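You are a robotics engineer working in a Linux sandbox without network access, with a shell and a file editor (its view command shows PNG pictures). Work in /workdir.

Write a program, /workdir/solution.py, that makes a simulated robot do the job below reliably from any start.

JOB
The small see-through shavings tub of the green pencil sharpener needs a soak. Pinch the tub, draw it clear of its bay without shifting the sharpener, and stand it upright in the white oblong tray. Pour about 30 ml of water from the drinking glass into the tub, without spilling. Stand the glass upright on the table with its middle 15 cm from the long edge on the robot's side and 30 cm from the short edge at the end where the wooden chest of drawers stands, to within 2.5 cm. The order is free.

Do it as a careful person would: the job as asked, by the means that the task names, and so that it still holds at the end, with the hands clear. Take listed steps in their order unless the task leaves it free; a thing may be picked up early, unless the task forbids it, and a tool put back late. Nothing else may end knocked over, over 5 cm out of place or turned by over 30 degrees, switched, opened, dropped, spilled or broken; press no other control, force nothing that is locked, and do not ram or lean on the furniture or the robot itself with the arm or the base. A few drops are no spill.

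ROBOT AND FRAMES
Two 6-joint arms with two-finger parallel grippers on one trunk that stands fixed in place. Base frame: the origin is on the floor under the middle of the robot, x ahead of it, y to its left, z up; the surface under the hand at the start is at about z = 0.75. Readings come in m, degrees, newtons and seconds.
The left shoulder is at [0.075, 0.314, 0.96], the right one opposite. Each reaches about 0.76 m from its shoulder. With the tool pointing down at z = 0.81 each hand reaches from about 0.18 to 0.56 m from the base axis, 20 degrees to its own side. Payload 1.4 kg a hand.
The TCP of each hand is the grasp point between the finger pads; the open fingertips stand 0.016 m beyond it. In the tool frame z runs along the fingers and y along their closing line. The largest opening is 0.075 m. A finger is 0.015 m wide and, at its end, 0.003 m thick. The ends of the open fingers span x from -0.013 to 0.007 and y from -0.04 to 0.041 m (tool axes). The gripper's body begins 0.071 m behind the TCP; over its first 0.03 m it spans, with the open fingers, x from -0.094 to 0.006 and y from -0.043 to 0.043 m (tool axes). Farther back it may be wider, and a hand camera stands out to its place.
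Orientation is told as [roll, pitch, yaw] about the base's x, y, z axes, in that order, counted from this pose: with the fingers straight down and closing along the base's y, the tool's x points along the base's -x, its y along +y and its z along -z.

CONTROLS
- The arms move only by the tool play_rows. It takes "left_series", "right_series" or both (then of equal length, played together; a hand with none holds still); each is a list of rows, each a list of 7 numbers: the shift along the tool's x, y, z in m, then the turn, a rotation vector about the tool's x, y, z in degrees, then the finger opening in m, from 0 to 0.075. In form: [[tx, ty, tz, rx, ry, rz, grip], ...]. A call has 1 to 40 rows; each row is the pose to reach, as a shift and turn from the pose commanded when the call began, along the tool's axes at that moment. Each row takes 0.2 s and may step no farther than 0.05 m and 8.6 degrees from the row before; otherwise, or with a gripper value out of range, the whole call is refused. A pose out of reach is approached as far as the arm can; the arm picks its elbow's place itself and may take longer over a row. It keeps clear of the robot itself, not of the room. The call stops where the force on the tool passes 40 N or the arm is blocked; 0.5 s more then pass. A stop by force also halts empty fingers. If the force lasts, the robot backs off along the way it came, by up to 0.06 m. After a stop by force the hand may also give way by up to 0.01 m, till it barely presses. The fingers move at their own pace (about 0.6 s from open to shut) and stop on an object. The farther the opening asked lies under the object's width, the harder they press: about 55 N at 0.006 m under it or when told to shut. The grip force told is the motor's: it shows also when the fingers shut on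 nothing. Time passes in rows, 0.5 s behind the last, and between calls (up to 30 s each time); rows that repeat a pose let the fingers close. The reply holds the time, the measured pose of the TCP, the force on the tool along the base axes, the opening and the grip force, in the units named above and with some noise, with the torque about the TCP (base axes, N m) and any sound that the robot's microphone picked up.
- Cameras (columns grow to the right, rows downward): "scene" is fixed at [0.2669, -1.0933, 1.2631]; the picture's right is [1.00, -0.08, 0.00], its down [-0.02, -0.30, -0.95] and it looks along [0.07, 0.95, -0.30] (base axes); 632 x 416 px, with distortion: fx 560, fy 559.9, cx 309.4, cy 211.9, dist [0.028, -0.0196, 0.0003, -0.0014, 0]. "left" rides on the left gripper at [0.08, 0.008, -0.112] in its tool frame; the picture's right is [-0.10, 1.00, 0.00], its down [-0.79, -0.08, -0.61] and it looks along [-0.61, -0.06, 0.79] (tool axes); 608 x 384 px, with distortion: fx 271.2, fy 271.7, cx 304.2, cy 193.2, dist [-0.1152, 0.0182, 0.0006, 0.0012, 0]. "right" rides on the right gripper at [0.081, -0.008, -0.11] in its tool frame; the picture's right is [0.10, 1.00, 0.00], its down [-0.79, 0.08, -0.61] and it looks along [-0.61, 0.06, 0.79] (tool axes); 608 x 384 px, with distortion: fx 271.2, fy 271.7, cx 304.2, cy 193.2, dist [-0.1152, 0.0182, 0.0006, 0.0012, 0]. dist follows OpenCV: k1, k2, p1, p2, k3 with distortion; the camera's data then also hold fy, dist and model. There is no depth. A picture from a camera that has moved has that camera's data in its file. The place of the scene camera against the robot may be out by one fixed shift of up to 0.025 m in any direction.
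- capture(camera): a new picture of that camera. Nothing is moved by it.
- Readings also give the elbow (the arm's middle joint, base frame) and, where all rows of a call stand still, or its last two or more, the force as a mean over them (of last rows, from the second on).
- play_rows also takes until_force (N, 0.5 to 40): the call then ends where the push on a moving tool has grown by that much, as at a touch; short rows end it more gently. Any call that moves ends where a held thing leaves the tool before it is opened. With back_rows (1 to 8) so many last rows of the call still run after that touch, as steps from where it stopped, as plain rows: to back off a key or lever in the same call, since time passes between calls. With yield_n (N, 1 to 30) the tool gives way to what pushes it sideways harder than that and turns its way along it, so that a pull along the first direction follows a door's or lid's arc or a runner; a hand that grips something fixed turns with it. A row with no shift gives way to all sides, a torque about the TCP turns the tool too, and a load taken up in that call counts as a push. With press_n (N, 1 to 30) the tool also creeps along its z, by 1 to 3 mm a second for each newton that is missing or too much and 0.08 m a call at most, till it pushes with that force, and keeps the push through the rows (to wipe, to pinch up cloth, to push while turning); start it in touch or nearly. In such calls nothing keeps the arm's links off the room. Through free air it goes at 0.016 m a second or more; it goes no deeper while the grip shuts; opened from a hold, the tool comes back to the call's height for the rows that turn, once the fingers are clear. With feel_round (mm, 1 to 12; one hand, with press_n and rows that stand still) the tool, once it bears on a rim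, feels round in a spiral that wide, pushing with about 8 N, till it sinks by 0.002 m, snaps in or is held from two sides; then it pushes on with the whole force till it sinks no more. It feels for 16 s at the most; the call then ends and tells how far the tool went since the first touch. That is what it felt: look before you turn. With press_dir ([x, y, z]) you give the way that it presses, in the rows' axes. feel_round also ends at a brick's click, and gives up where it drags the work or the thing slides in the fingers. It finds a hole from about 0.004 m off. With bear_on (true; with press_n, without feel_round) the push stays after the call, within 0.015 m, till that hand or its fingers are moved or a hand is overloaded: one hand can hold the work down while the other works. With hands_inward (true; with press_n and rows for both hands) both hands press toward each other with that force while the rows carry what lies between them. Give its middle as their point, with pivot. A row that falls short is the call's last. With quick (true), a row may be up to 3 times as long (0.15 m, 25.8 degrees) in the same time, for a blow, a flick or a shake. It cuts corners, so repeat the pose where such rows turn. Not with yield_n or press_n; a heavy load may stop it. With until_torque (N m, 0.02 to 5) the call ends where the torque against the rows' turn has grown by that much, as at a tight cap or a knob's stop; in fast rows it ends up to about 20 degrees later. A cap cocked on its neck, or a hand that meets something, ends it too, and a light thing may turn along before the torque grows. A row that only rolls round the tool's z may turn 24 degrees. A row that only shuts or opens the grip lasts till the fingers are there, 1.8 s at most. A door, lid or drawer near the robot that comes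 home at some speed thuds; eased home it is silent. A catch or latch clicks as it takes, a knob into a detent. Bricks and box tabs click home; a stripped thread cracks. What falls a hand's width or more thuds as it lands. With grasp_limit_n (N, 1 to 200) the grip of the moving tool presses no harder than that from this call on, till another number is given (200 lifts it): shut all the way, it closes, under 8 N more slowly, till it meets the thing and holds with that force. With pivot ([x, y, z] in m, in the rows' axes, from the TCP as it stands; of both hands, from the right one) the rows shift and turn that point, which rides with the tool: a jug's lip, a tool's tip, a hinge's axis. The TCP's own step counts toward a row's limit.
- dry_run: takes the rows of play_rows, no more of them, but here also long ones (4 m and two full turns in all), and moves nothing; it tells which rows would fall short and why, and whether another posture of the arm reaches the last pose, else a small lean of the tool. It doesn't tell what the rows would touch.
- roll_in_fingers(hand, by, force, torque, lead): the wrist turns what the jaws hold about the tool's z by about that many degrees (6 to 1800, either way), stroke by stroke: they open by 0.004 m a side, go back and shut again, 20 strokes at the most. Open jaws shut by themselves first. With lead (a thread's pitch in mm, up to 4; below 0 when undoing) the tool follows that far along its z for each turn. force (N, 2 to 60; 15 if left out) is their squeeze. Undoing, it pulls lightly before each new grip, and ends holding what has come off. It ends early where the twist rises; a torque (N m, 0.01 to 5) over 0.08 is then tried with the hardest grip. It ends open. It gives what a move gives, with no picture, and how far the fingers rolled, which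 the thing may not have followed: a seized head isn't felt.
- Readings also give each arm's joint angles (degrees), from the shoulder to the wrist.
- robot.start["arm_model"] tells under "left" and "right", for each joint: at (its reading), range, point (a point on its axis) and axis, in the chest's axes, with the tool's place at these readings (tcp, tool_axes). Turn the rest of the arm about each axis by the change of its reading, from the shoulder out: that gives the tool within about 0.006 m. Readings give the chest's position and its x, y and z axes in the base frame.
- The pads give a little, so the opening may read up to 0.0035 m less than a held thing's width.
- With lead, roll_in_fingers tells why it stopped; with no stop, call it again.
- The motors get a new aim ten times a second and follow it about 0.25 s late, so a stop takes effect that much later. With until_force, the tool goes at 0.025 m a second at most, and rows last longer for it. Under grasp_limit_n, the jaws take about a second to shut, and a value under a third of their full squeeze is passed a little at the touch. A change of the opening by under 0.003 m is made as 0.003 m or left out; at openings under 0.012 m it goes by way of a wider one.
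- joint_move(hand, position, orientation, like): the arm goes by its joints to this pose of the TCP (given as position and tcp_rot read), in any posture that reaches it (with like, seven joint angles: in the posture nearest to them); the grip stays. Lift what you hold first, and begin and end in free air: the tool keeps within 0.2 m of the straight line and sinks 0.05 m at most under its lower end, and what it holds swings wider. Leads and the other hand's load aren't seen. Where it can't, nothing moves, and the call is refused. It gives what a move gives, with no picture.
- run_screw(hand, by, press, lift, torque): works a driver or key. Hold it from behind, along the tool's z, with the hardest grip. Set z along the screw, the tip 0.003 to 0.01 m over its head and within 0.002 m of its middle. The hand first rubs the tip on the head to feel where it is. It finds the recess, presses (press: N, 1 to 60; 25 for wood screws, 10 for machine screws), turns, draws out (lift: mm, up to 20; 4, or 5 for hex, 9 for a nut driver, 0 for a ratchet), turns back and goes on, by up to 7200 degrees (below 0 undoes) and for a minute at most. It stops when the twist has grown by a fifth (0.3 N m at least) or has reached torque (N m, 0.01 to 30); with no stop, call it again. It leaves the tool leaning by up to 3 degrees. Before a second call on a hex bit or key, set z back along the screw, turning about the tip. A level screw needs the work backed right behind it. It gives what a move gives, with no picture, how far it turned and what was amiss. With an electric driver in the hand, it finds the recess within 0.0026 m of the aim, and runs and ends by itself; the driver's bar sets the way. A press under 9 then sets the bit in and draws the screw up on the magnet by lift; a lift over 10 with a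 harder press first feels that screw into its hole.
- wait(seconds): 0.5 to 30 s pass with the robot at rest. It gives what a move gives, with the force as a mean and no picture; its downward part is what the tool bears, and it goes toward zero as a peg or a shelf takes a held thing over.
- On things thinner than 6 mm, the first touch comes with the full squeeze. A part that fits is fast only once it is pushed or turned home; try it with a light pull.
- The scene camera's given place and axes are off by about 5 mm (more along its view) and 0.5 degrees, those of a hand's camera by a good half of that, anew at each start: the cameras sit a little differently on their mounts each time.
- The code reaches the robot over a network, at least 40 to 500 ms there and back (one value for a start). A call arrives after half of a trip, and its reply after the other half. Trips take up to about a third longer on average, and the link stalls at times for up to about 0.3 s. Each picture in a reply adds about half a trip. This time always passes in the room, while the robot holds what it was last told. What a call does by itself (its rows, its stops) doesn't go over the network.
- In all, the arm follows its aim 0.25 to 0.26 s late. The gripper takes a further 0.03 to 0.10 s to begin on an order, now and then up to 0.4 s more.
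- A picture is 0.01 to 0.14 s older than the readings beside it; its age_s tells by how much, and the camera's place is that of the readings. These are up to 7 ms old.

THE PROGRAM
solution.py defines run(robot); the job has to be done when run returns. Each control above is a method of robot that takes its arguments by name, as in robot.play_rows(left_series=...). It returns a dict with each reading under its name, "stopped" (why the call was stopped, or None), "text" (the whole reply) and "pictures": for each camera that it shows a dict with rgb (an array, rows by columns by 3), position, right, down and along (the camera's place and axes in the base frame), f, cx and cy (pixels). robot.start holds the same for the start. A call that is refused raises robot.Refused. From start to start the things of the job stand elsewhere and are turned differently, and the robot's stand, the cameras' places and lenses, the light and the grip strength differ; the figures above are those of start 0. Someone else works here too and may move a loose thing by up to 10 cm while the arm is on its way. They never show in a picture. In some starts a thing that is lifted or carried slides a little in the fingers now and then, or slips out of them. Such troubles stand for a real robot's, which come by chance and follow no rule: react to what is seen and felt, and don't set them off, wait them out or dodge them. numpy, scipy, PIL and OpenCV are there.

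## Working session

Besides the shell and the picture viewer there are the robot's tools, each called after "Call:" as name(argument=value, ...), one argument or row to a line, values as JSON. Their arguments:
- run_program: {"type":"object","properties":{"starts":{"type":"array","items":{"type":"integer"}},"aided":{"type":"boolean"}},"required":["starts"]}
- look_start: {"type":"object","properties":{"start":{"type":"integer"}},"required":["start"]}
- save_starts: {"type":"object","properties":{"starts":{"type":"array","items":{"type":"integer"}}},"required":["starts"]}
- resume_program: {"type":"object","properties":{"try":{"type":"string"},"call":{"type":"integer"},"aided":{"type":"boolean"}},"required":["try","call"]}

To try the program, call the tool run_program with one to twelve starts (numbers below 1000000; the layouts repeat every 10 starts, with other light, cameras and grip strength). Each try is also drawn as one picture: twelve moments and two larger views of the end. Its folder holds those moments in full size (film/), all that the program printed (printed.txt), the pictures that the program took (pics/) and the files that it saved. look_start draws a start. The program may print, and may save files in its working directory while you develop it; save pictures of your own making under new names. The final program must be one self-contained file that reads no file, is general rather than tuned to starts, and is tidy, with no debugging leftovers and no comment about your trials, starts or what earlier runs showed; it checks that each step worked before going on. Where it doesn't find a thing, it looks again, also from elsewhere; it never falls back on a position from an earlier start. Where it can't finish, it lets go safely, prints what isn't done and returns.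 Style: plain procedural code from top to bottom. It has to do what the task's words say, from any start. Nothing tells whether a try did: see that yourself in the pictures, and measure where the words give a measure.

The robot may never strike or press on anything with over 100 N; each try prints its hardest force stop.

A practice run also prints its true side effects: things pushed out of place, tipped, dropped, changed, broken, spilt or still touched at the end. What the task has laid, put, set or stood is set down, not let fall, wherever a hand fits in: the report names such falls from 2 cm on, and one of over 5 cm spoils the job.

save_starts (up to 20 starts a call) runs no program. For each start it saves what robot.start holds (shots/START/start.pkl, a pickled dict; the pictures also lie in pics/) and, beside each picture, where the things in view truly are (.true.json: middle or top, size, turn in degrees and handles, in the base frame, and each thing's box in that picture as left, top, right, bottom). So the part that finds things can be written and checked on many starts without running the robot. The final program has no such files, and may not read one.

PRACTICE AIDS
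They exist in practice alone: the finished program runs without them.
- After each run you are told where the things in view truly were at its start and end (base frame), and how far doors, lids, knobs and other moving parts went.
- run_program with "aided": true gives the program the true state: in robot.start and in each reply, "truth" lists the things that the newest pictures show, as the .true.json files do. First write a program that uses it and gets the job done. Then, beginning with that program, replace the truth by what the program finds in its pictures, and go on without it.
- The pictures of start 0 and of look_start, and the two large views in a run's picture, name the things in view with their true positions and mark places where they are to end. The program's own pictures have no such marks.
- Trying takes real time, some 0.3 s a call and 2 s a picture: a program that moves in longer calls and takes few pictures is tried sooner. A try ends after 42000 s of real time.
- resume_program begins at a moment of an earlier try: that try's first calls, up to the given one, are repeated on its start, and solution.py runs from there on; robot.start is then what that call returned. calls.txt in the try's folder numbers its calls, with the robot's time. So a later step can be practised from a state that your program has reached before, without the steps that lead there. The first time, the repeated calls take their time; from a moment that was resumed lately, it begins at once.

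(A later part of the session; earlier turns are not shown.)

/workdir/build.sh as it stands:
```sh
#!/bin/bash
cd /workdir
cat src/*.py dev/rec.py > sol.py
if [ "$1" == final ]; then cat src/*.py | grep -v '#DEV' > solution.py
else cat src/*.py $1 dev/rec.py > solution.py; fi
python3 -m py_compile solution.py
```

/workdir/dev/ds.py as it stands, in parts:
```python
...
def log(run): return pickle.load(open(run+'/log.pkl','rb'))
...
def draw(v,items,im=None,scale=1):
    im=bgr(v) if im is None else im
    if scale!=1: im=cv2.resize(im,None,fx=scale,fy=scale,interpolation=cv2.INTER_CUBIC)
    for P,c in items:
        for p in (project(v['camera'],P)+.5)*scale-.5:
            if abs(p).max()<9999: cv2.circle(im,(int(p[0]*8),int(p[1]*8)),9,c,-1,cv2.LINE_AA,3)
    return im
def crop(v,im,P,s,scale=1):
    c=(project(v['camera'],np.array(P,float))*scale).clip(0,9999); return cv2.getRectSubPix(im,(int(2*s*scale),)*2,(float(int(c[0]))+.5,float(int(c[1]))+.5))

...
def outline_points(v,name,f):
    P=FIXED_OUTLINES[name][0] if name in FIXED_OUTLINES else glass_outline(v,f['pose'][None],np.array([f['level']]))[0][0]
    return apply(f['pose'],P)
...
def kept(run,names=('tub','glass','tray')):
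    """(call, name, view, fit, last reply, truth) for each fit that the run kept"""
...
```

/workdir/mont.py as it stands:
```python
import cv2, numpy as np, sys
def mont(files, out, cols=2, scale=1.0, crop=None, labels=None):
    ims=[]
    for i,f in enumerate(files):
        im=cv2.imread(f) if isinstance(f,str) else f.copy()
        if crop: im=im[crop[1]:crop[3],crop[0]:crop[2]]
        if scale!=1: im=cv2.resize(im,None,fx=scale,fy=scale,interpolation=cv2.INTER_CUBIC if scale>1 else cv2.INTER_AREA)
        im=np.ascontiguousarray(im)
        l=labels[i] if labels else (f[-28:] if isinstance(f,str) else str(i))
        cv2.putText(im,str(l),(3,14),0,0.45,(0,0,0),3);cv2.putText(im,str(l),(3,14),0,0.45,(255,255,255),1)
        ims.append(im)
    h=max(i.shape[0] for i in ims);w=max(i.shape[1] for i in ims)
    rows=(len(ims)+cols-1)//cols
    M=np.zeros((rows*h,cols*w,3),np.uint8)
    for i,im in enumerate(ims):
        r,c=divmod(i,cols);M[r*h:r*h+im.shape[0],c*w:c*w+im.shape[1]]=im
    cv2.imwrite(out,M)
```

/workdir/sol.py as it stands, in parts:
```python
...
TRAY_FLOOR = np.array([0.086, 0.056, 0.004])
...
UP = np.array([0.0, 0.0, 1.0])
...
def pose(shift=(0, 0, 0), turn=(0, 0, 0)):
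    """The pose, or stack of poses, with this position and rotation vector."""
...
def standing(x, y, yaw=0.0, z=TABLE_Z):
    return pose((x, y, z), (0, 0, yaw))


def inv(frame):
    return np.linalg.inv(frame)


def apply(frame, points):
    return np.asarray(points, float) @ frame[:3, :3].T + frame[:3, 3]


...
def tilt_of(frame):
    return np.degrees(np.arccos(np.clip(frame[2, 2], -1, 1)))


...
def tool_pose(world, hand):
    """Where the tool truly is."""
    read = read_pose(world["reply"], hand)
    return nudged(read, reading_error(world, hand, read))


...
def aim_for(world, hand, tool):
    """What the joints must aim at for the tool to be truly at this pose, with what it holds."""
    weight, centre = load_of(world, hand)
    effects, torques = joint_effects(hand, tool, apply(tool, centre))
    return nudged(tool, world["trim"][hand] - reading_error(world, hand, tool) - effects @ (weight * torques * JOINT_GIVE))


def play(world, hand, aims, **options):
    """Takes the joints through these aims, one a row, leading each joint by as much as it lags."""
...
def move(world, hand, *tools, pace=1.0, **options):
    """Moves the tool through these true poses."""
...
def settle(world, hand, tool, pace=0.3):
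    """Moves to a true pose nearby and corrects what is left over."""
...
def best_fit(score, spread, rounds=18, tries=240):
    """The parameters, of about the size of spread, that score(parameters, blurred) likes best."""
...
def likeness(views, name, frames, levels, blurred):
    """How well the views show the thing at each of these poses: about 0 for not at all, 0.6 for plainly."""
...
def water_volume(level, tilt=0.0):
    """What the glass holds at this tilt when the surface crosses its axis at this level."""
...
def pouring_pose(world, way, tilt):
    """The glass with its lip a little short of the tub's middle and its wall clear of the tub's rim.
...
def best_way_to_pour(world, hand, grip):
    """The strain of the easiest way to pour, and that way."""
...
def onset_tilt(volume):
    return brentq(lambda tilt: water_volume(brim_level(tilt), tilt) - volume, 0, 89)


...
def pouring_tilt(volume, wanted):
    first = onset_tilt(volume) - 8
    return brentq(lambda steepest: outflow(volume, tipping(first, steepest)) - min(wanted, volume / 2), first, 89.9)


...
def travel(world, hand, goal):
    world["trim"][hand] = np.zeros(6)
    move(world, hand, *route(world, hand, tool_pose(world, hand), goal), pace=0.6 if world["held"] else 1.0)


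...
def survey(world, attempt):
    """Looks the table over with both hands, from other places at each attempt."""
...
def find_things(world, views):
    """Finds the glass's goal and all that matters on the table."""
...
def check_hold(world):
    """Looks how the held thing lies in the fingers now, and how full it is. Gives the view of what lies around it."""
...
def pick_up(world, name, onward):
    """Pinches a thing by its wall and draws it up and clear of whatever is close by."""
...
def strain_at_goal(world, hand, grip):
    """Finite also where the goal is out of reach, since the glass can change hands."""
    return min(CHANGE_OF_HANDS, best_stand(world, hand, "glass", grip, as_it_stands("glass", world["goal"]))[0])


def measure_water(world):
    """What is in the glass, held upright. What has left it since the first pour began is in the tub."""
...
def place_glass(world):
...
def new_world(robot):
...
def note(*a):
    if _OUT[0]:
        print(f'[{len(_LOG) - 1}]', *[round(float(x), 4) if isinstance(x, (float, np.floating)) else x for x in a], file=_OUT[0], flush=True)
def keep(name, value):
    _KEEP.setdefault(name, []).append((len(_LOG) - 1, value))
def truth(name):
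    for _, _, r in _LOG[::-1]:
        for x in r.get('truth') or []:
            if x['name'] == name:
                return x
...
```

```bash
cd /workdir/dev && python3 - <<'E'
from ds import *
ims=[];lab=[]
for s,calls in ((0,(54,56,60)),(1,(59,61,66)),(2,(56,58,62)),(3,(58,60,63))):
    for k,name,v,f,last,t in kept(f'../runs/011_start{s}',('glass',)):
        if k in calls:
            P=outline_points(v,name,f); ims.append(crop(v,draw(v,[(P[::2],(0,255,0))],scale=1.5),P.mean(0),120,1.5)); lab.append(f'{s} {k} {f["score"]:.2f}')
mont(ims,'/workdir/v/a.png',3,labels=lab)
E
```

```text
(no output)
```

View /workdir/v/a.png

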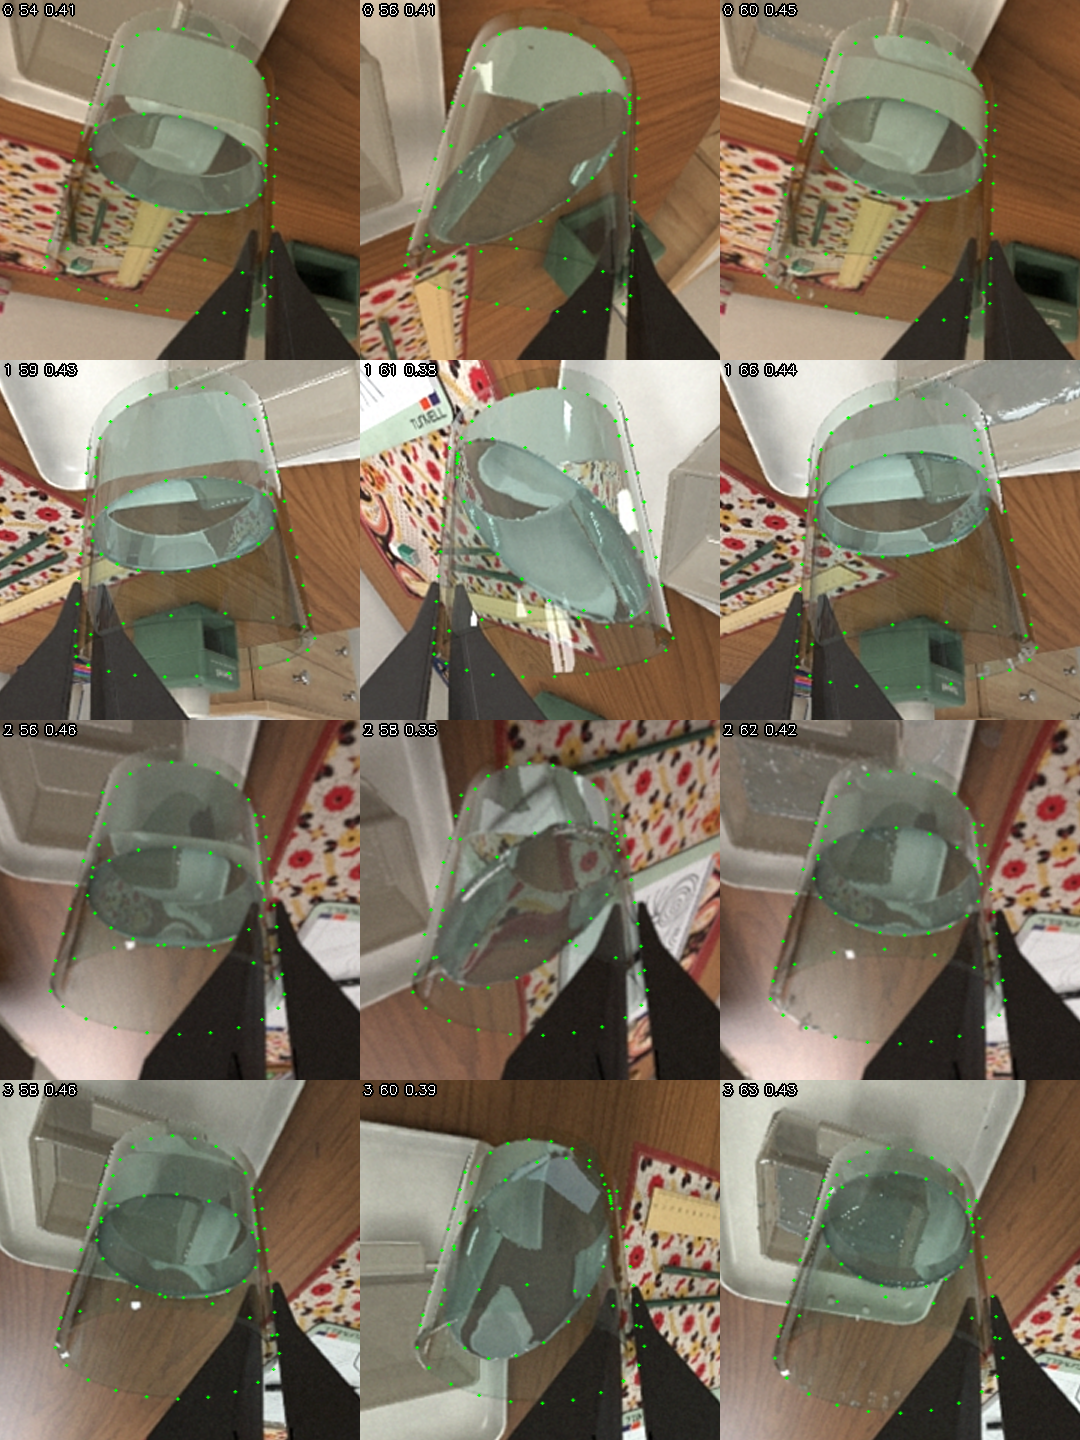

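```bash
cd /workdir
cat > dev/p12.py <<'E'

HOLD = [6]
def tipping(first, steepest):
    return np.concatenate([np.linspace(first, steepest, 6)[1:], [steepest] * HOLD[0], np.linspace(steepest, first, 5)[1:]])

def pour(world):
    pick_up(world, "glass", lambda hand, grip: best_way_to_pour(world, hand, grip)[0] + strain_at_goal(world, hand, grip))
    held = world["held"]; hand = held["hand"]
    cost, way = best_way_to_pour(world, hand, held["grip"])
    G = [held["grip"]]
    def tool_at(tilt, rise=0.0):
        return pose(rise * UP) @ pouring_pose(world, way, tilt) @ inv(G[0])
    travel(world, hand, tool_at(0))
    volume = measure_water(world)
    for hold, wanted in ((2, 12), (2, 10), (0, 10), (5, 10), (2, 6)):
        HOLD[0] = hold
        ready, steepest = onset_tilt(volume) - 8, pouring_tilt(volume, wanted)
        move(world, hand, *[tool_at(part * ready) for part in (0.25, 0.5, 0.75, 1)], pace=0.6)
        check_hold(world)
        tilts = np.concatenate([tipping(ready, steepest), np.linspace(ready, 0, 14)[1:], [0]])
        note("pour", hold, wanted, way, "V", volume, "ready", ready, "steepest", steepest, "now", tilt_of(tool_pose(world, hand) @ G[0]), "true", truth("brush water glass")["tilt"])
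        keep("pour", (volume, tilts, truth("brush water glass"), tilt_of(tool_pose(world, hand) @ G[0])))
        play(world, hand, [aim_for(world, hand, tool_at(tilt)) for tilt in tilts])
        volume = measure_water(world)
        if volume < 35: break
E
./build.sh dev/p12.py
```

```text
(no output)
```

Call:
run_program(
  starts=[4,5,6,7,8],
  aided=true,
)

```text
start 4: the program ran to its end; ended at 166 s after 71 calls; force stops 0; side effects: none; picture: runs/012_start4/film.png
truly, at the start (base frame, m): shavings tub middle [0.524, 0.264, 0.77], turned 170.0 degrees; palette top [0.416, -0.072, 0.754], turned 57.0 degrees; brush water glass middle [0.471, -0.346, 0.793], turned -86.0 degrees; front table edge top [0.45, -0.35, 0.75], turned -90.0 degrees; palette tray middle [0.416, -0.072, 0.758], turned 57.0 degrees
truly, at the end (base frame, m): shavings tub middle [0.423, -0.077, 0.774], turned 57.0 degrees; palette top [0.416, -0.072, 0.754], turned 57.0 degrees; brush water glass middle [0.476, 0.11, 0.793], turned -99.0 degrees; front table edge top [0.45, -0.35, 0.75], turned -90.0 degrees; palette tray middle [0.416, -0.072, 0.758], turned 57.0 degrees
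truly, parts that move: wire clip turns from 0 (shut) to 48 (open) degrees: 0.3 at the start, 0.3 to 0.3 on the way, 0.3 at the end
Done, with 37 ml in the tub.

start 5: the program ran to its end; ended at 184 s after 73 calls; force stops 0; side effects: none; picture: runs/012_start5/film.png
truly, at the start (base frame, m): shavings tub middle [0.388, 0.326, 0.77], turned -108.0 degrees; palette top [0.275, 0.076, 0.754], turned 172.0 degrees; brush water glass middle [0.374, -0.233, 0.793], turned 3.0 degrees; front table edge top [0.3, -0.25, 0.75], turned -90.0 degrees; palette tray middle [0.275, 0.076, 0.758], turned 172.0 degrees; electric pencil sharpener middle [0.52, 0.3, 0.816], turned -90.0 degrees; electric pencil sharpener cord middle [0.601, 0.355, 0.791]; HB drawing pencil middle [0.564, 0.039, 0.754], turned -103.0 degrees; 2B drawing pencil middle [0.566, 0.065, 0.754], turned -105.0 degrees; ruler middle [0.62, 0.118, 0.753], turned 1.0 degrees; electric pencil sharpener plug middle [0.649, 0.38, 0.771], turned -90.0 degrees; marker middle [0.573, -0.221, 0.759], turned -82.0 degrees
truly, at the end (base frame, m): shavings tub middle [0.276, 0.085, 0.774], turned 172.0 degrees; palette top [0.275, 0.076, 0.754], turned 172.0 degrees; brush water glass middle [0.327, 0.208, 0.793], turned -26.0 degrees; front table edge top [0.3, -0.25, 0.75], turned -90.0 degrees; electric pencil sharpener middle [0.52, 0.3, 0.816], turned -90.0 degrees; palette tray middle [0.275, 0.076, 0.758], turned 172.0 degrees; electric pencil sharpener cord middle [0.601, 0.355, 0.791]; marker cap middle [0.542, -0.532, 0.757], turned -141.0 degrees; marker middle [0.573, -0.221, 0.759], turned -82.0 degrees; wire clip middle [0.604, -0.398, 0.757], turned to 0.3 degrees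 (shut 0.0, open 48.0); drawing middle [0.6, -0.25, 0.754], its own corners [[0.495, -0.102, 0.754], [0.495, -0.399, 0.754], [0.705, -0.399, 0.754], [0.705, -0.102, 0.754]], 100% lying open; clipboard middle [0.603, -0.25, 0.756], turned -90.0 degrees; electric pencil sharpener plug middle [0.649, 0.38, 0.771], turned -90.0 degrees; felt pen cap middle [0.47, -0.698, 0.76], turned 89.0 degrees
truly, parts that move: wire clip turns from 0 (shut) to 48 (open) degrees: 0.3 at the start, 0.3 to 0.3 on the way, 0.3 at the end
Done, with 34 ml in the tub.

start 6: the program ran to its end; ended at 180 s after 72 calls; force stops 0; side effects: none; picture: runs/012_start6/film.png
truly, at the start (base frame, m): shavings tub middle [0.477, 0.237, 0.77], turned -129.0 degrees; palette top [0.406, -0.127, 0.754], turned -79.0 degrees; brush water glass middle [0.43, -0.313, 0.793], turned 32.0 degrees; front table edge top [0.4, -0.4, 0.75], turned -90.0 degrees; palette tray middle [0.406, -0.127, 0.758], turned -79.0 degrees; electric pencil sharpener middle [0.62, 0.15, 0.816], turned -90.0 degrees
truly, at the end (base frame, m): shavings tub middle [0.402, -0.102, 0.774], turned -169.0 degrees; palette top [0.406, -0.127, 0.754], turned -79.0 degrees; brush water glass middle [0.426, 0.061, 0.793], turned 25.0 degrees; front table edge top [0.4, -0.4, 0.75], turned -90.0 degrees; palette tray middle [0.406, -0.127, 0.758], turned -79.0 degrees; electric pencil sharpener middle [0.62, 0.15, 0.816], turned -90.0 degrees
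truly, parts that move: wire clip turns from 0 (shut) to 48 (open) degrees: 0.3 at the start, 0.3 to 0.3 on the way, 0.3 at the end
Done, with 33 ml in the tub.

start 7: the program ran to its end; ended at 193 s after 75 calls; force stops 0; side effects: none; picture: runs/012_start7/film.png
truly, at the start (base frame, m): shavings tub middle [0.515, 0.395, 0.77], turned -108.0 degrees; palette top [0.33, -0.026, 0.754], turned -54.0 degrees; brush water glass middle [0.276, -0.24, 0.793], turned -68.0 degrees; front table edge top [0.35, -0.3, 0.75], turned -90.0 degrees; marker middle [0.623, -0.271, 0.759], turned -82.0 degrees; drawing middle [0.65, -0.3, 0.754], its own corners [[0.545, -0.151, 0.754], [0.545, -0.448, 0.754], [0.755, -0.449, 0.754], [0.755, -0.152, 0.754]], 100% lying open; clipboard middle [0.653, -0.299, 0.756], turned -90.0 degrees; palette tray middle [0.33, -0.026, 0.758], turned -54.0 degrees; flowered tablecloth middle [0.691, -0.295, 0.75], its own corners [[0.488, 0.107, 0.751], [0.488, -0.692, 0.751], [0.898, -0.694, 0.751], [0.898, 0.105, 0.751]], 100% lying open; marker cap middle [0.592, -0.582, 0.757], turned -141.0 degrees; HB drawing pencil middle [0.614, -0.011, 0.754], turned -103.0 degrees; 2B drawing pencil middle [0.616, 0.016, 0.754], turned -105.0 degrees
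truly, at the end (base frame, m): shavings tub middle [0.325, -0.017, 0.774], turned -144.0 degrees; palette top [0.33, -0.026, 0.754], turned -54.0 degrees; brush water glass middle [0.376, 0.16, 0.793], turned -83.0 degrees; front table edge top [0.35, -0.3, 0.75], turned -90.0 degrees; electric pencil sharpener middle [0.57, 0.25, 0.816], turned -90.0 degrees; palette tray middle [0.33, -0.026, 0.758], turned -54.0 degrees; marker middle [0.623, -0.271, 0.759], turned -82.0 degrees; electric pencil sharpener cord middle [0.651, 0.305, 0.791]; drawing middle [0.65, -0.3, 0.754], its own corners [[0.545, -0.151, 0.754], [0.545, -0.448, 0.754], [0.755, -0.449, 0.754], [0.755, -0.152, 0.754]], 100% lying open; clipboard middle [0.653, -0.299, 0.756], turned -90.0 degrees; wire clip middle [0.654, -0.448, 0.757], turned to 0.3 degrees (shut 0.0, open 48.0)
truly, parts that move: wire clip turns from 0 (shut) to 48 (open) degrees: 0.3 at the start, 0.3 to 0.3 on the way, 0.3 at the end
Done, with 35 ml in the tub.

start 8: the program ran to its end; ended at 173 s after 75 calls; force stops 0; side effects: none; picture: runs/012_start8/film.png
truly, at the start (base frame, m): shavings tub middle [0.445, 0.233, 0.77], turned -56.0 degrees; palette top [0.428, -0.1, 0.754], turned -9.0 degrees; brush water glass middle [0.443, -0.315, 0.793], turned -119.0 degrees; front table edge top [0.45, -0.35, 0.75], turned -90.0 degrees; palette tray middle [0.428, -0.1, 0.758], turned -9.0 degrees
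truly, at the end (base frame, m): shavings tub middle [0.419, -0.1, 0.774], turned -97.0 degrees; palette top [0.428, -0.1, 0.754], turned -9.0 degrees; brush water glass middle [0.475, 0.107, 0.793], turned -140.0 degrees; front table edge top [0.45, -0.35, 0.75], turned -90.0 degrees; palette tray middle [0.428, -0.1, 0.758], turned -9.0 degrees
truly, parts that move: wire clip turns from 0 (shut) to 48 (open) degrees: 0.3 at the start, 0.3 to 0.3 on the way, 0.3 at the end
Done, with 40 ml in the tub.
```

```bash
cd /workdir && cat >> dev/p12.py <<'E'

STEPS = (STEPS[0], (STEPS[1][0], pour, poured_enough), STEPS[2])
E
./build.sh dev/p12.py
```

```text
(no output)
```

Call:
run_program(
  starts=[4,6,8,11],
  aided=true,
)

```text
start 4: the program ran to its end; ended at 206 s after 86 calls; force stops 0; side effects: none; picture: runs/013_start4/film.png
truly, at the start (base frame, m): shavings tub middle [0.524, 0.264, 0.77], turned 170.0 degrees; palette top [0.416, -0.072, 0.754], turned 57.0 degrees; brush water glass middle [0.471, -0.346, 0.793], turned -86.0 degrees; front table edge top [0.45, -0.35, 0.75], turned -90.0 degrees; palette tray middle [0.416, -0.072, 0.758], turned 57.0 degrees
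truly, at the end (base frame, m): shavings tub middle [0.424, -0.077, 0.774], turned 57.0 degrees; palette top [0.416, -0.072, 0.754], turned 57.0 degrees; brush water glass middle [0.474, 0.11, 0.793], turned -101.0 degrees; front table edge top [0.45, -0.35, 0.75], turned -90.0 degrees; palette tray middle [0.416, -0.072, 0.758], turned 57.0 degrees
truly, parts that move: wire clip turns from 0 (shut) to 48 (open) degrees: 0.3 at the start, 0.3 to 0.3 on the way, 0.3 at the end
Done, with 58 ml in the tub.

start 6: the program ran to its end; ended at 212 s after 80 calls; force stops 0; side effects: none; picture: runs/013_start6/film.png
truly, at the start (base frame, m): shavings tub middle [0.477, 0.237, 0.77], turned -129.0 degrees; palette top [0.406, -0.127, 0.754], turned -79.0 degrees; brush water glass middle [0.43, -0.313, 0.793], turned 32.0 degrees; front table edge top [0.4, -0.4, 0.75], turned -90.0 degrees; palette tray middle [0.406, -0.127, 0.758], turned -79.0 degrees; electric pencil sharpener middle [0.62, 0.15, 0.816], turned -90.0 degrees
truly, at the end (base frame, m): shavings tub middle [0.403, -0.112, 0.774], turned -176.0 degrees; palette top [0.406, -0.127, 0.754], turned -79.0 degrees; brush water glass middle [0.426, 0.057, 0.793], turned 129.0 degrees; front table edge top [0.4, -0.4, 0.75], turned -90.0 degrees; palette tray middle [0.406, -0.127, 0.758], turned -79.0 degrees; electric pencil sharpener middle [0.62, 0.15, 0.816], turned -90.0 degrees
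truly, parts that move: wire clip turns from 0 (shut) to 48 (open) degrees: 0.3 at the start, 0.3 to 0.3 on the way, 0.3 at the end
Done, with 74 ml in the tub.

start 8: the program ran to its end; ended at 210 s after 85 calls; force stops 0; side effects: none; picture: runs/013_start8/film.png
truly, at the start (base frame, m): shavings tub middle [0.445, 0.233, 0.77], turned -56.0 degrees; palette top [0.428, -0.1, 0.754], turned -9.0 degrees; brush water glass middle [0.443, -0.315, 0.793], turned -119.0 degrees; front table edge top [0.45, -0.35, 0.75], turned -90.0 degrees; palette tray middle [0.428, -0.1, 0.758], turned -9.0 degrees
truly, at the end (base frame, m): shavings tub middle [0.415, -0.099, 0.774], turned -100.0 degrees; palette top [0.428, -0.1, 0.754], turned -9.0 degrees; brush water glass middle [0.477, 0.108, 0.793], turned -154.0 degrees; front table edge top [0.45, -0.35, 0.75], turned -90.0 degrees; palette tray middle [0.428, -0.1, 0.758], turned -9.0 degrees
truly, parts that move: wire clip turns from 0 (shut) to 48 (open) degrees: 0.3 at the start, 0.3 to 0.3 on the way, 0.3 at the end
Done, with 50 ml in the tub.

start 11: the program ran to its end; ended at 210 s after 85 calls; force stops 0; side effects: none; picture: runs/013_start11/film.png
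truly, at the start (base frame, m): shavings tub middle [0.512, 0.259, 0.77], turned 44.0 degrees; palette top [0.452, -0.111, 0.754], turned -34.0 degrees; brush water glass middle [0.491, -0.364, 0.793], turned -54.0 degrees; front table edge top [0.45, -0.35, 0.75], turned -90.0 degrees; palette tray middle [0.452, -0.111, 0.758], turned -34.0 degrees
truly, at the end (base frame, m): shavings tub middle [0.433, -0.107, 0.774], turned -20.0 degrees; palette top [0.452, -0.111, 0.754], turned -34.0 degrees; brush water glass middle [0.478, 0.106, 0.793], turned -70.0 degrees; front table edge top [0.45, -0.35, 0.75], turned -90.0 degrees; palette tray middle [0.452, -0.111, 0.758], turned -34.0 degrees
truly, parts that move: wire clip turns from 0 (shut) to 48 (open) degrees: 0.3 at the start, 0.3 to 0.3 on the way, 0.3 at the end
Done, with 56 ml in the tub.
```

```bash
cd /workdir && for s in 4 6 8 11; do echo == $s; grep -E '\] pour' runs/013_start$s/say.txt | cut -c1-130; done; ls runs/013_start4 runs/013_start4/film; cd dev; python3 - <<'E'
from ds import *
ims=[];lab=[]
for s in (4,6,8,11):
    run=f'../runs/013_start{s}'
    K=kept(run,('glass',))
    for k,name,v,f,last,t in K[-4:-2]:
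        ims.append(log(run)[k][2]['pictures'][v['hand']]['rgb'][...,::-1].copy()); lab.append(f'{s} {k}')
mont(ims,'/workdir/v/a.png',2,labels=lab)
E
```

```text
== 4
[57] poured 0.0
[59] pour 2 12 (140, 0) V 132.6119 ready 40.1063 steepest 56.124 now 39.9432 true 40
[61] poured 16.5403
[63] pour 2 10 (140, 0) V 116.0716 ready 43.8598 steepest 58.9496 now 43.719 true 44
[65] poured 30.3437
[67] pour 0 10 (140, 0) V 102.2682 ready 46.7892 steepest 65.0192 now 46.5662 true 47
[69] poured 47.6282
[71] pour 5 10 (140, 0) V 84.9838 ready 50.5484 steepest 64.6315 now 50.4128 true 50
[73] poured 59.1311
[75] pour 2 6 (140, 0) V 73.4808 ready 53.1821 steepest 67.3782 now 53.0794 true 52
[77] poured 58.101
== 6
[55] poured 0.0
[57] pour 2 12 (280, 0) V 97.0265 ready 47.9109 steepest 64.2305 now 47.4947 true 45
[59] poured 5.3164
[61] pour 2 10 (280, 0) V 91.71 ready 49.063 steepest 64.6836 now 48.7245 true 47
[63] poured 12.3666
[65] pour 0 10 (280, 0) V 84.6599 ready 50.6208 steepest 69.5793 now 50.2646 true 50
[67] poured 60.8774
[69] pour 5 10 (280, 0) V 36.1491 ready 63.0412 steepest 80.0781 now 62.1743 true 63
[71] poured 73.9872
== 8
[56] poured 0.0
[58] pour 2 12 (130, 0) V 127.1761 ready 41.3958 steepest 57.2902 now 41.1005 true 41
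[60] poured 15.9718
[62] pour 2 10 (130, 0) V 111.2043 ready 44.8944 steepest 60.0438 now 44.6385 true 44
[64] poured 26.3938
[66] pour 0 10 (130, 0) V 100.7823 ready 47.106 steepest 65.3849 now 46.7873 true 46
[68] poured 38.4643
[70] pour 5 10 (130, 0) V 88.7119 ready 49.7209 steepest 63.7001 now 49.6562 true 49
[72] poured 46.3566
[74] pour 2 6 (130, 0) V 80.8195 ready 51.4868 steepest 65.4537 now 51.1962 true 51
[76] poured 50.081
== 11
[53] poured 0.0
[55] pour 2 12 (130, 0) V 120.5263 ready 42.8969 steepest 58.744 now 42.4643 true 42
[57] poured 12.6652
[59] pour 2 10 (130, 0) V 107.8611 ready 45.6023 steepest 60.8085 now 44.9193 true 44
[61] poured 23.5751
[63] pour 0 10 (130, 0) V 96.9512 ready 47.9271 steepest 66.3429 now 47.2628 true 47
[65] poured 37.7286
[67] pour 5 10 (130, 0) V 82.7977 ready 51.0391 steepest 65.1875 now 50.6711 true 51
[69] poured 49.2112
[71] pour 2 6 (130, 0) V 71.3151 ready 53.6937 steepest 67.965 now 53.2297 true 53
[73] poured 56.1948
runs/013_start4:
calls.txt
film
film.png
keep.pkl
log.pkl
pics
printed.txt
say.txt
solution.py

runs/013_start4/film:
00_0s.png
01_13s.png
02_27s.png
03_41s.png
04_82s.png
05_93s.png
06_117s.png
07_130s.png
08_149s.png
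09_169s.png
10_191s.png
11_206s.png
```

View /workdir/v/a.png

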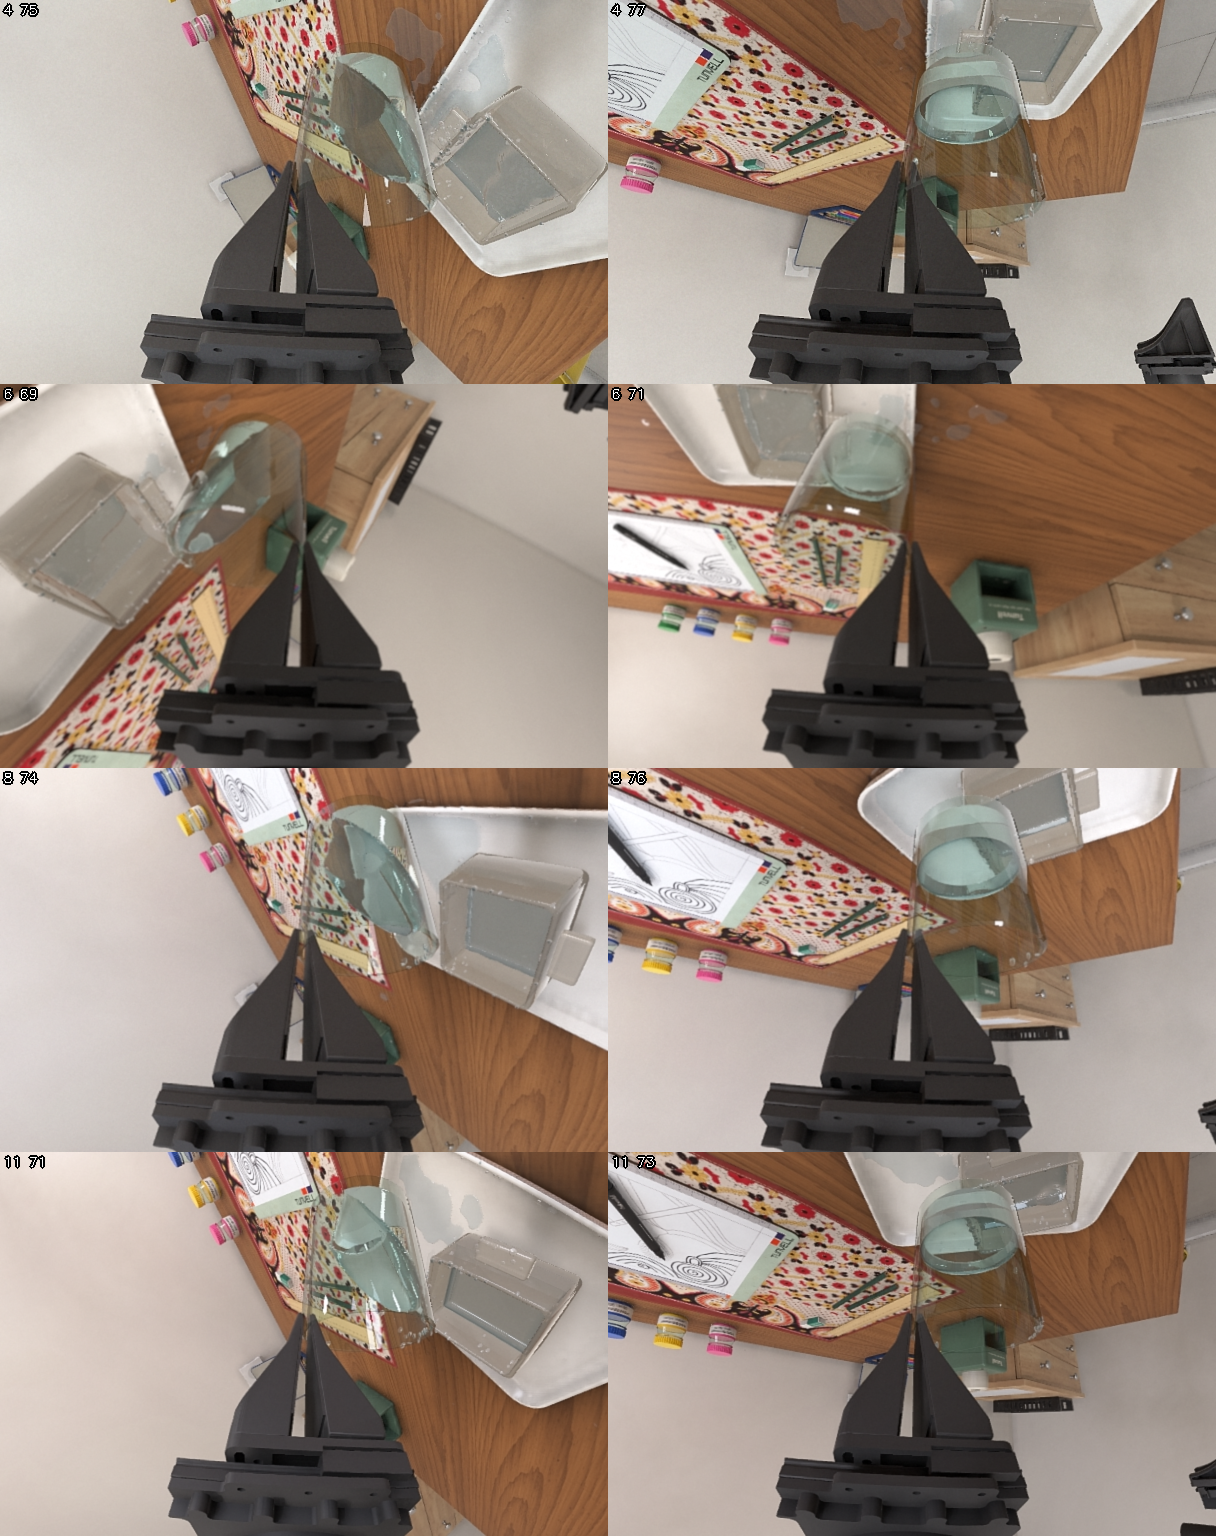

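```bash
cd /workdir
cd dev; python3 - <<'E'
from ds import *
ims=[];lab=[]
for run in sorted(glob.glob('../runs/01[12]_*')):
    if run.endswith('9'): continue
    K=kept(run,('glass',))
    for k,name,v,f,last,t in K[-3:-2]:
        ims.append(log(run)[k][2]['pictures'][v['hand']]['rgb'][:230,:,::-1].copy()); lab.append(f'{run[-10:]} {k}')
mont(ims,'/workdir/v/a.png',2,labels=lab)
E
```

```text
(no output)
```

View /workdir/v/a.png

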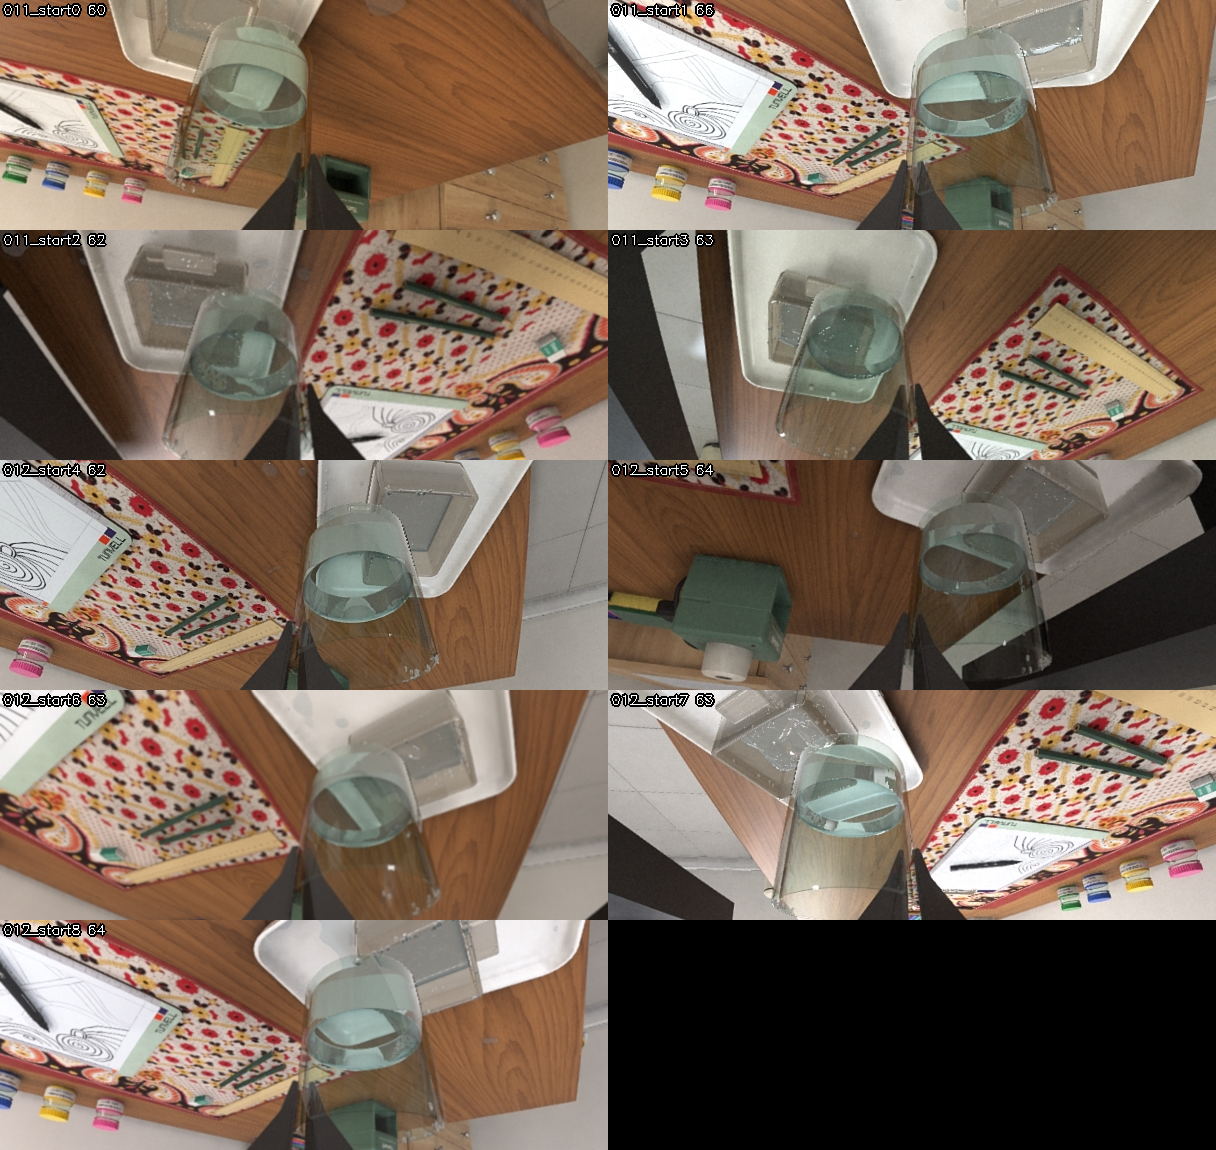

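```bash
cd /workdir/dev && cat > hd.py <<'E'
# held-glass dataset: per run list of dicts(view, tool, fit, truth)
from ds import *
def held_views(run):
    out=[]; stand=None
    for k,name,v,f,last,t in kept(run,('glass',)):
        if last[v['hand']+'_grip_width']<.02:
            out.append(dict(call=k,view=v,tool=v['camera']@inv(v['mount']),fit=f,truth=t,stand=stand))
        elif out: break
        else: stand=f
    return out
RUNS=[r for r in sorted(glob.glob('/workdir/runs/01[123]_*')) if not r.endswith('011_start9')]
E
cat > t13.py <<'E'
from hd import *
def joint(H,grip,level,spread,**e):
    def placed(c): return pose(c[...,:3],c[...,3:6])@grip, level+c[...,6]
    def score(c,b):
        g,l=placed(c); return np.mean([likeness([h['view']],'glass',h['tool']@g,l,b) for h in H],0)
    c=best_fit(score,np.array(spread),**e); return *placed(c),score(c[None],False)[0]
for run in RUNS:
    H=held_views(run)[:3]; g0=inv(H[0]['tool'])@H[0]['fit']['pose']
    g,l,s=joint(H,g0,H[0]['fit']['level'],(.002,.002,.002,2,2,2,.002))
    loc=[x for x in open(run+'/say.txt') if x.startswith(f"[{H[2]['call']}] locate")][0].strip()
    print(run[-11:],'true',H[2]['truth']['tilt'],'each',[round(tilt_of(H[2]['tool']@inv(h['tool'])@h['fit']['pose'])-H[2]['truth']['tilt'],1) for h in H],'joint %.1f'%(tilt_of(H[2]['tool']@g)-H[2]['truth']['tilt']),'V stand %.1f joint %.1f'%(water_volume(H[0]['stand']['level']),water_volume(l)),'%.2f'%s,loc[11:])
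E
python3 t13.py
```

```text
/011_start0 true 44 each [0.8, 1.1, 1.3] joint 1.1 V stand 108.3 joint 107.0 0.42  right 68 72 [-0.205  0.132 -0.656 -0.512 -0.19   0.238]
/011_start1 true 45 each [-0.2, -0.2, -1.0] joint -0.7 V stand 110.2 joint 108.3 0.42  right 98 98 [ 1.06  -0.103  1.441  0.198 -0.064 -0.107]
/011_start2 true 40 each [-0.2, 0.9, -0.5] joint -0.1 V stand 135.3 joint 128.3 0.35  left 75 83 [ 0.198  1.254 -1.935  0.119 -0.02  -0.319]
/011_start3 true 48 each [1.3, -0.7, -4.0] joint 1.1 V stand 99.5 joint 94.5 0.42  left 153 166 [-0.259 -1.11  -0.942 -0.181  0.034  0.122]
/012_start4 true 39 each [1.3, 0.4, 0.3] joint 2.1 V stand 136.4 joint 130.6 0.30  right 93 94 [ 0.16  -0.283 -1.706 -0.069  0.189  0.037]
/012_start5 true 47 each [1.0, 0.5, 0.3] joint 0.6 V stand 99.5 joint 96.1 0.44  right 33 37 [ 0.875 -1.29  -2.772 -0.429  0.063  0.348]
/012_start6 true 46 each [1.9, 0.7, 0.2] joint -0.1 V stand 103.0 joint 102.8 0.39  right 128 129 [-0.936  0.175  0.034 -0.015  0.159 -0.075]
/012_start7 true 46 each [0.7, 0.7, 1.1] joint 0.8 V stand 107.5 joint 101.5 0.45  left 42 42 [-0.413 -0.648 -0.745  0.012 -0.122 -0.021]
/012_start8 true 41 each [-0.1, 0.3, -0.9] joint -1.4 V stand 130.3 joint 129.8 0.41  right 92 92 [ 0.915 -0.497 -0.894 -0.294  0.23   0.143]
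013_start11 true 42 each [0.4, -0.2, -1.2] joint 0.2 V stand 125.6 joint 118.8 0.36  right 94 94 [ 0.817  0.274  0.483  0.119 -0.113 -0.199]
/013_start4 true 40 each [-0.1, 0.4, -0.1] joint 0.3 V stand 136.7 joint 134.0 0.41  right 77 77 [ 0.502  0.034 -0.788 -0.197  0.2    0.088]
/013_start6 true 45 each [2.3, 1.5, 0.7] joint 1.3 V stand 102.6 joint 97.5 0.39  right 133 146 [-0.254  1.028 -0.61  -0.268 -0.102 -0.06 ]
/013_start8 true 41 each [0.2, -0.1, -0.7] joint 0.2 V stand 129.9 joint 127.3 0.42  right 93 93 [ 0.811  0.177 -0.538 -0.277  0.205  0.127]
```

```bash
cd /workdir/dev && python3 - <<'E'
from hd import *
ims=[];lab=[]
for run in ('012_start4','013_start11'):
    H=held_views('../runs/'+run)
    g=inv(H[0]['tool'])@H[0]['fit']['pose']
    for h in (H[0],H[2]):
        v=h['view']; f=dict(pose=h['tool']@g,level=H[0]['fit']['level'])
        P=outline_points(v,'glass',f); ims.append(crop(v,draw(v,[(P,(0,255,0))],scale=3),apply(f['pose'],.05*UP),105,3)); lab.append(f'{run} {h["call"]}')
mont(ims,'/workdir/v/a.png',2,labels=lab)
E
```

```text
(no output)
```

View /workdir/v/a.png

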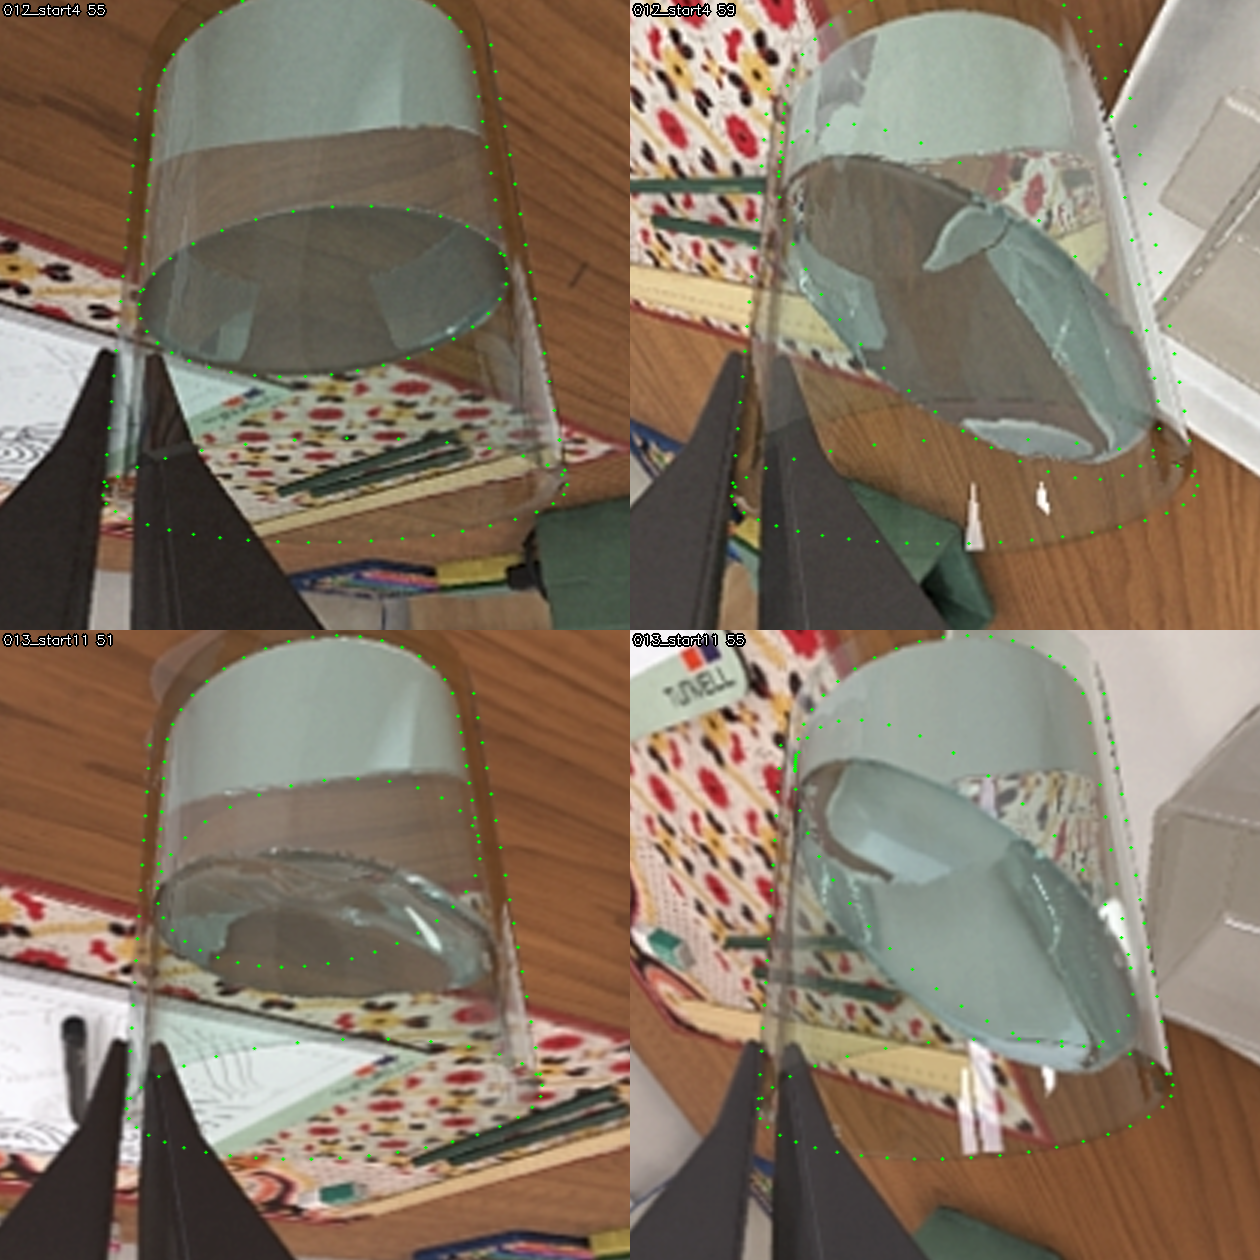

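```bash
cd /workdir
cat > dev/p13.py <<'E'

def tipping(first, steepest):
    return np.concatenate([np.linspace(first, steepest, 6)[1:], [steepest] * 3, np.linspace(steepest, first, 5)[1:]])

def probe(robot):
    world = new_world(robot)
    find_things(world, survey(world, 0))
    world["things"]["tub"]["pose"] = world["things"]["tray"]["pose"] @ standing(0, 0, 0, TRAY_FLOOR[2])
    pick_up(world, "glass", lambda hand, grip: best_way_to_pour(world, hand, grip)[0] + strain_at_goal(world, hand, grip))
    held = world["held"]; hand = held["hand"]
    cost, way = best_way_to_pour(world, hand, held["grip"])
    def tool_at(tilt, rise=0.0):
        return pose(rise * UP) @ pouring_pose(world, way, tilt) @ inv(held["grip"])
    def thrice(f):
        for k in range(3):
            if k: world["reply"] = robot.wait(seconds=k * 1.5)
            out = f(world); note("t", world["reply"]["t"])
        return out
    travel(world, hand, tool_at(0))
    volume = thrice(measure_water)
    ready, steepest = onset_tilt(volume) - 8, pouring_tilt(volume, 25)
    move(world, hand, *[tool_at(part * ready) for part in (0.25, 0.5, 0.75, 1)], pace=0.6)
    thrice(check_hold)
    G = held["grip"]
    settle(world, hand, tool_at(ready))
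    world["reply"] = robot.wait(seconds=3)
    check_hold(world); held["grip"] = G
    tilts = np.concatenate([tipping(ready, steepest), np.linspace(ready, 0, 14)[1:], [0]])
    note("pour", way, "V", volume, "ready", ready, "steepest", steepest, "now", tilt_of(tool_pose(world, hand) @ G), "true", truth("brush water glass")["tilt"])
    keep("pour", (volume, tilts, truth("brush water glass"), tilt_of(tool_pose(world, hand) @ G)))
    play(world, hand, [aim_for(world, hand, tool_at(tilt)) for tilt in tilts])
    thrice(measure_water)
    place_glass(world)
E
./build.sh dev/p13.py
```

```text
(no output)
```

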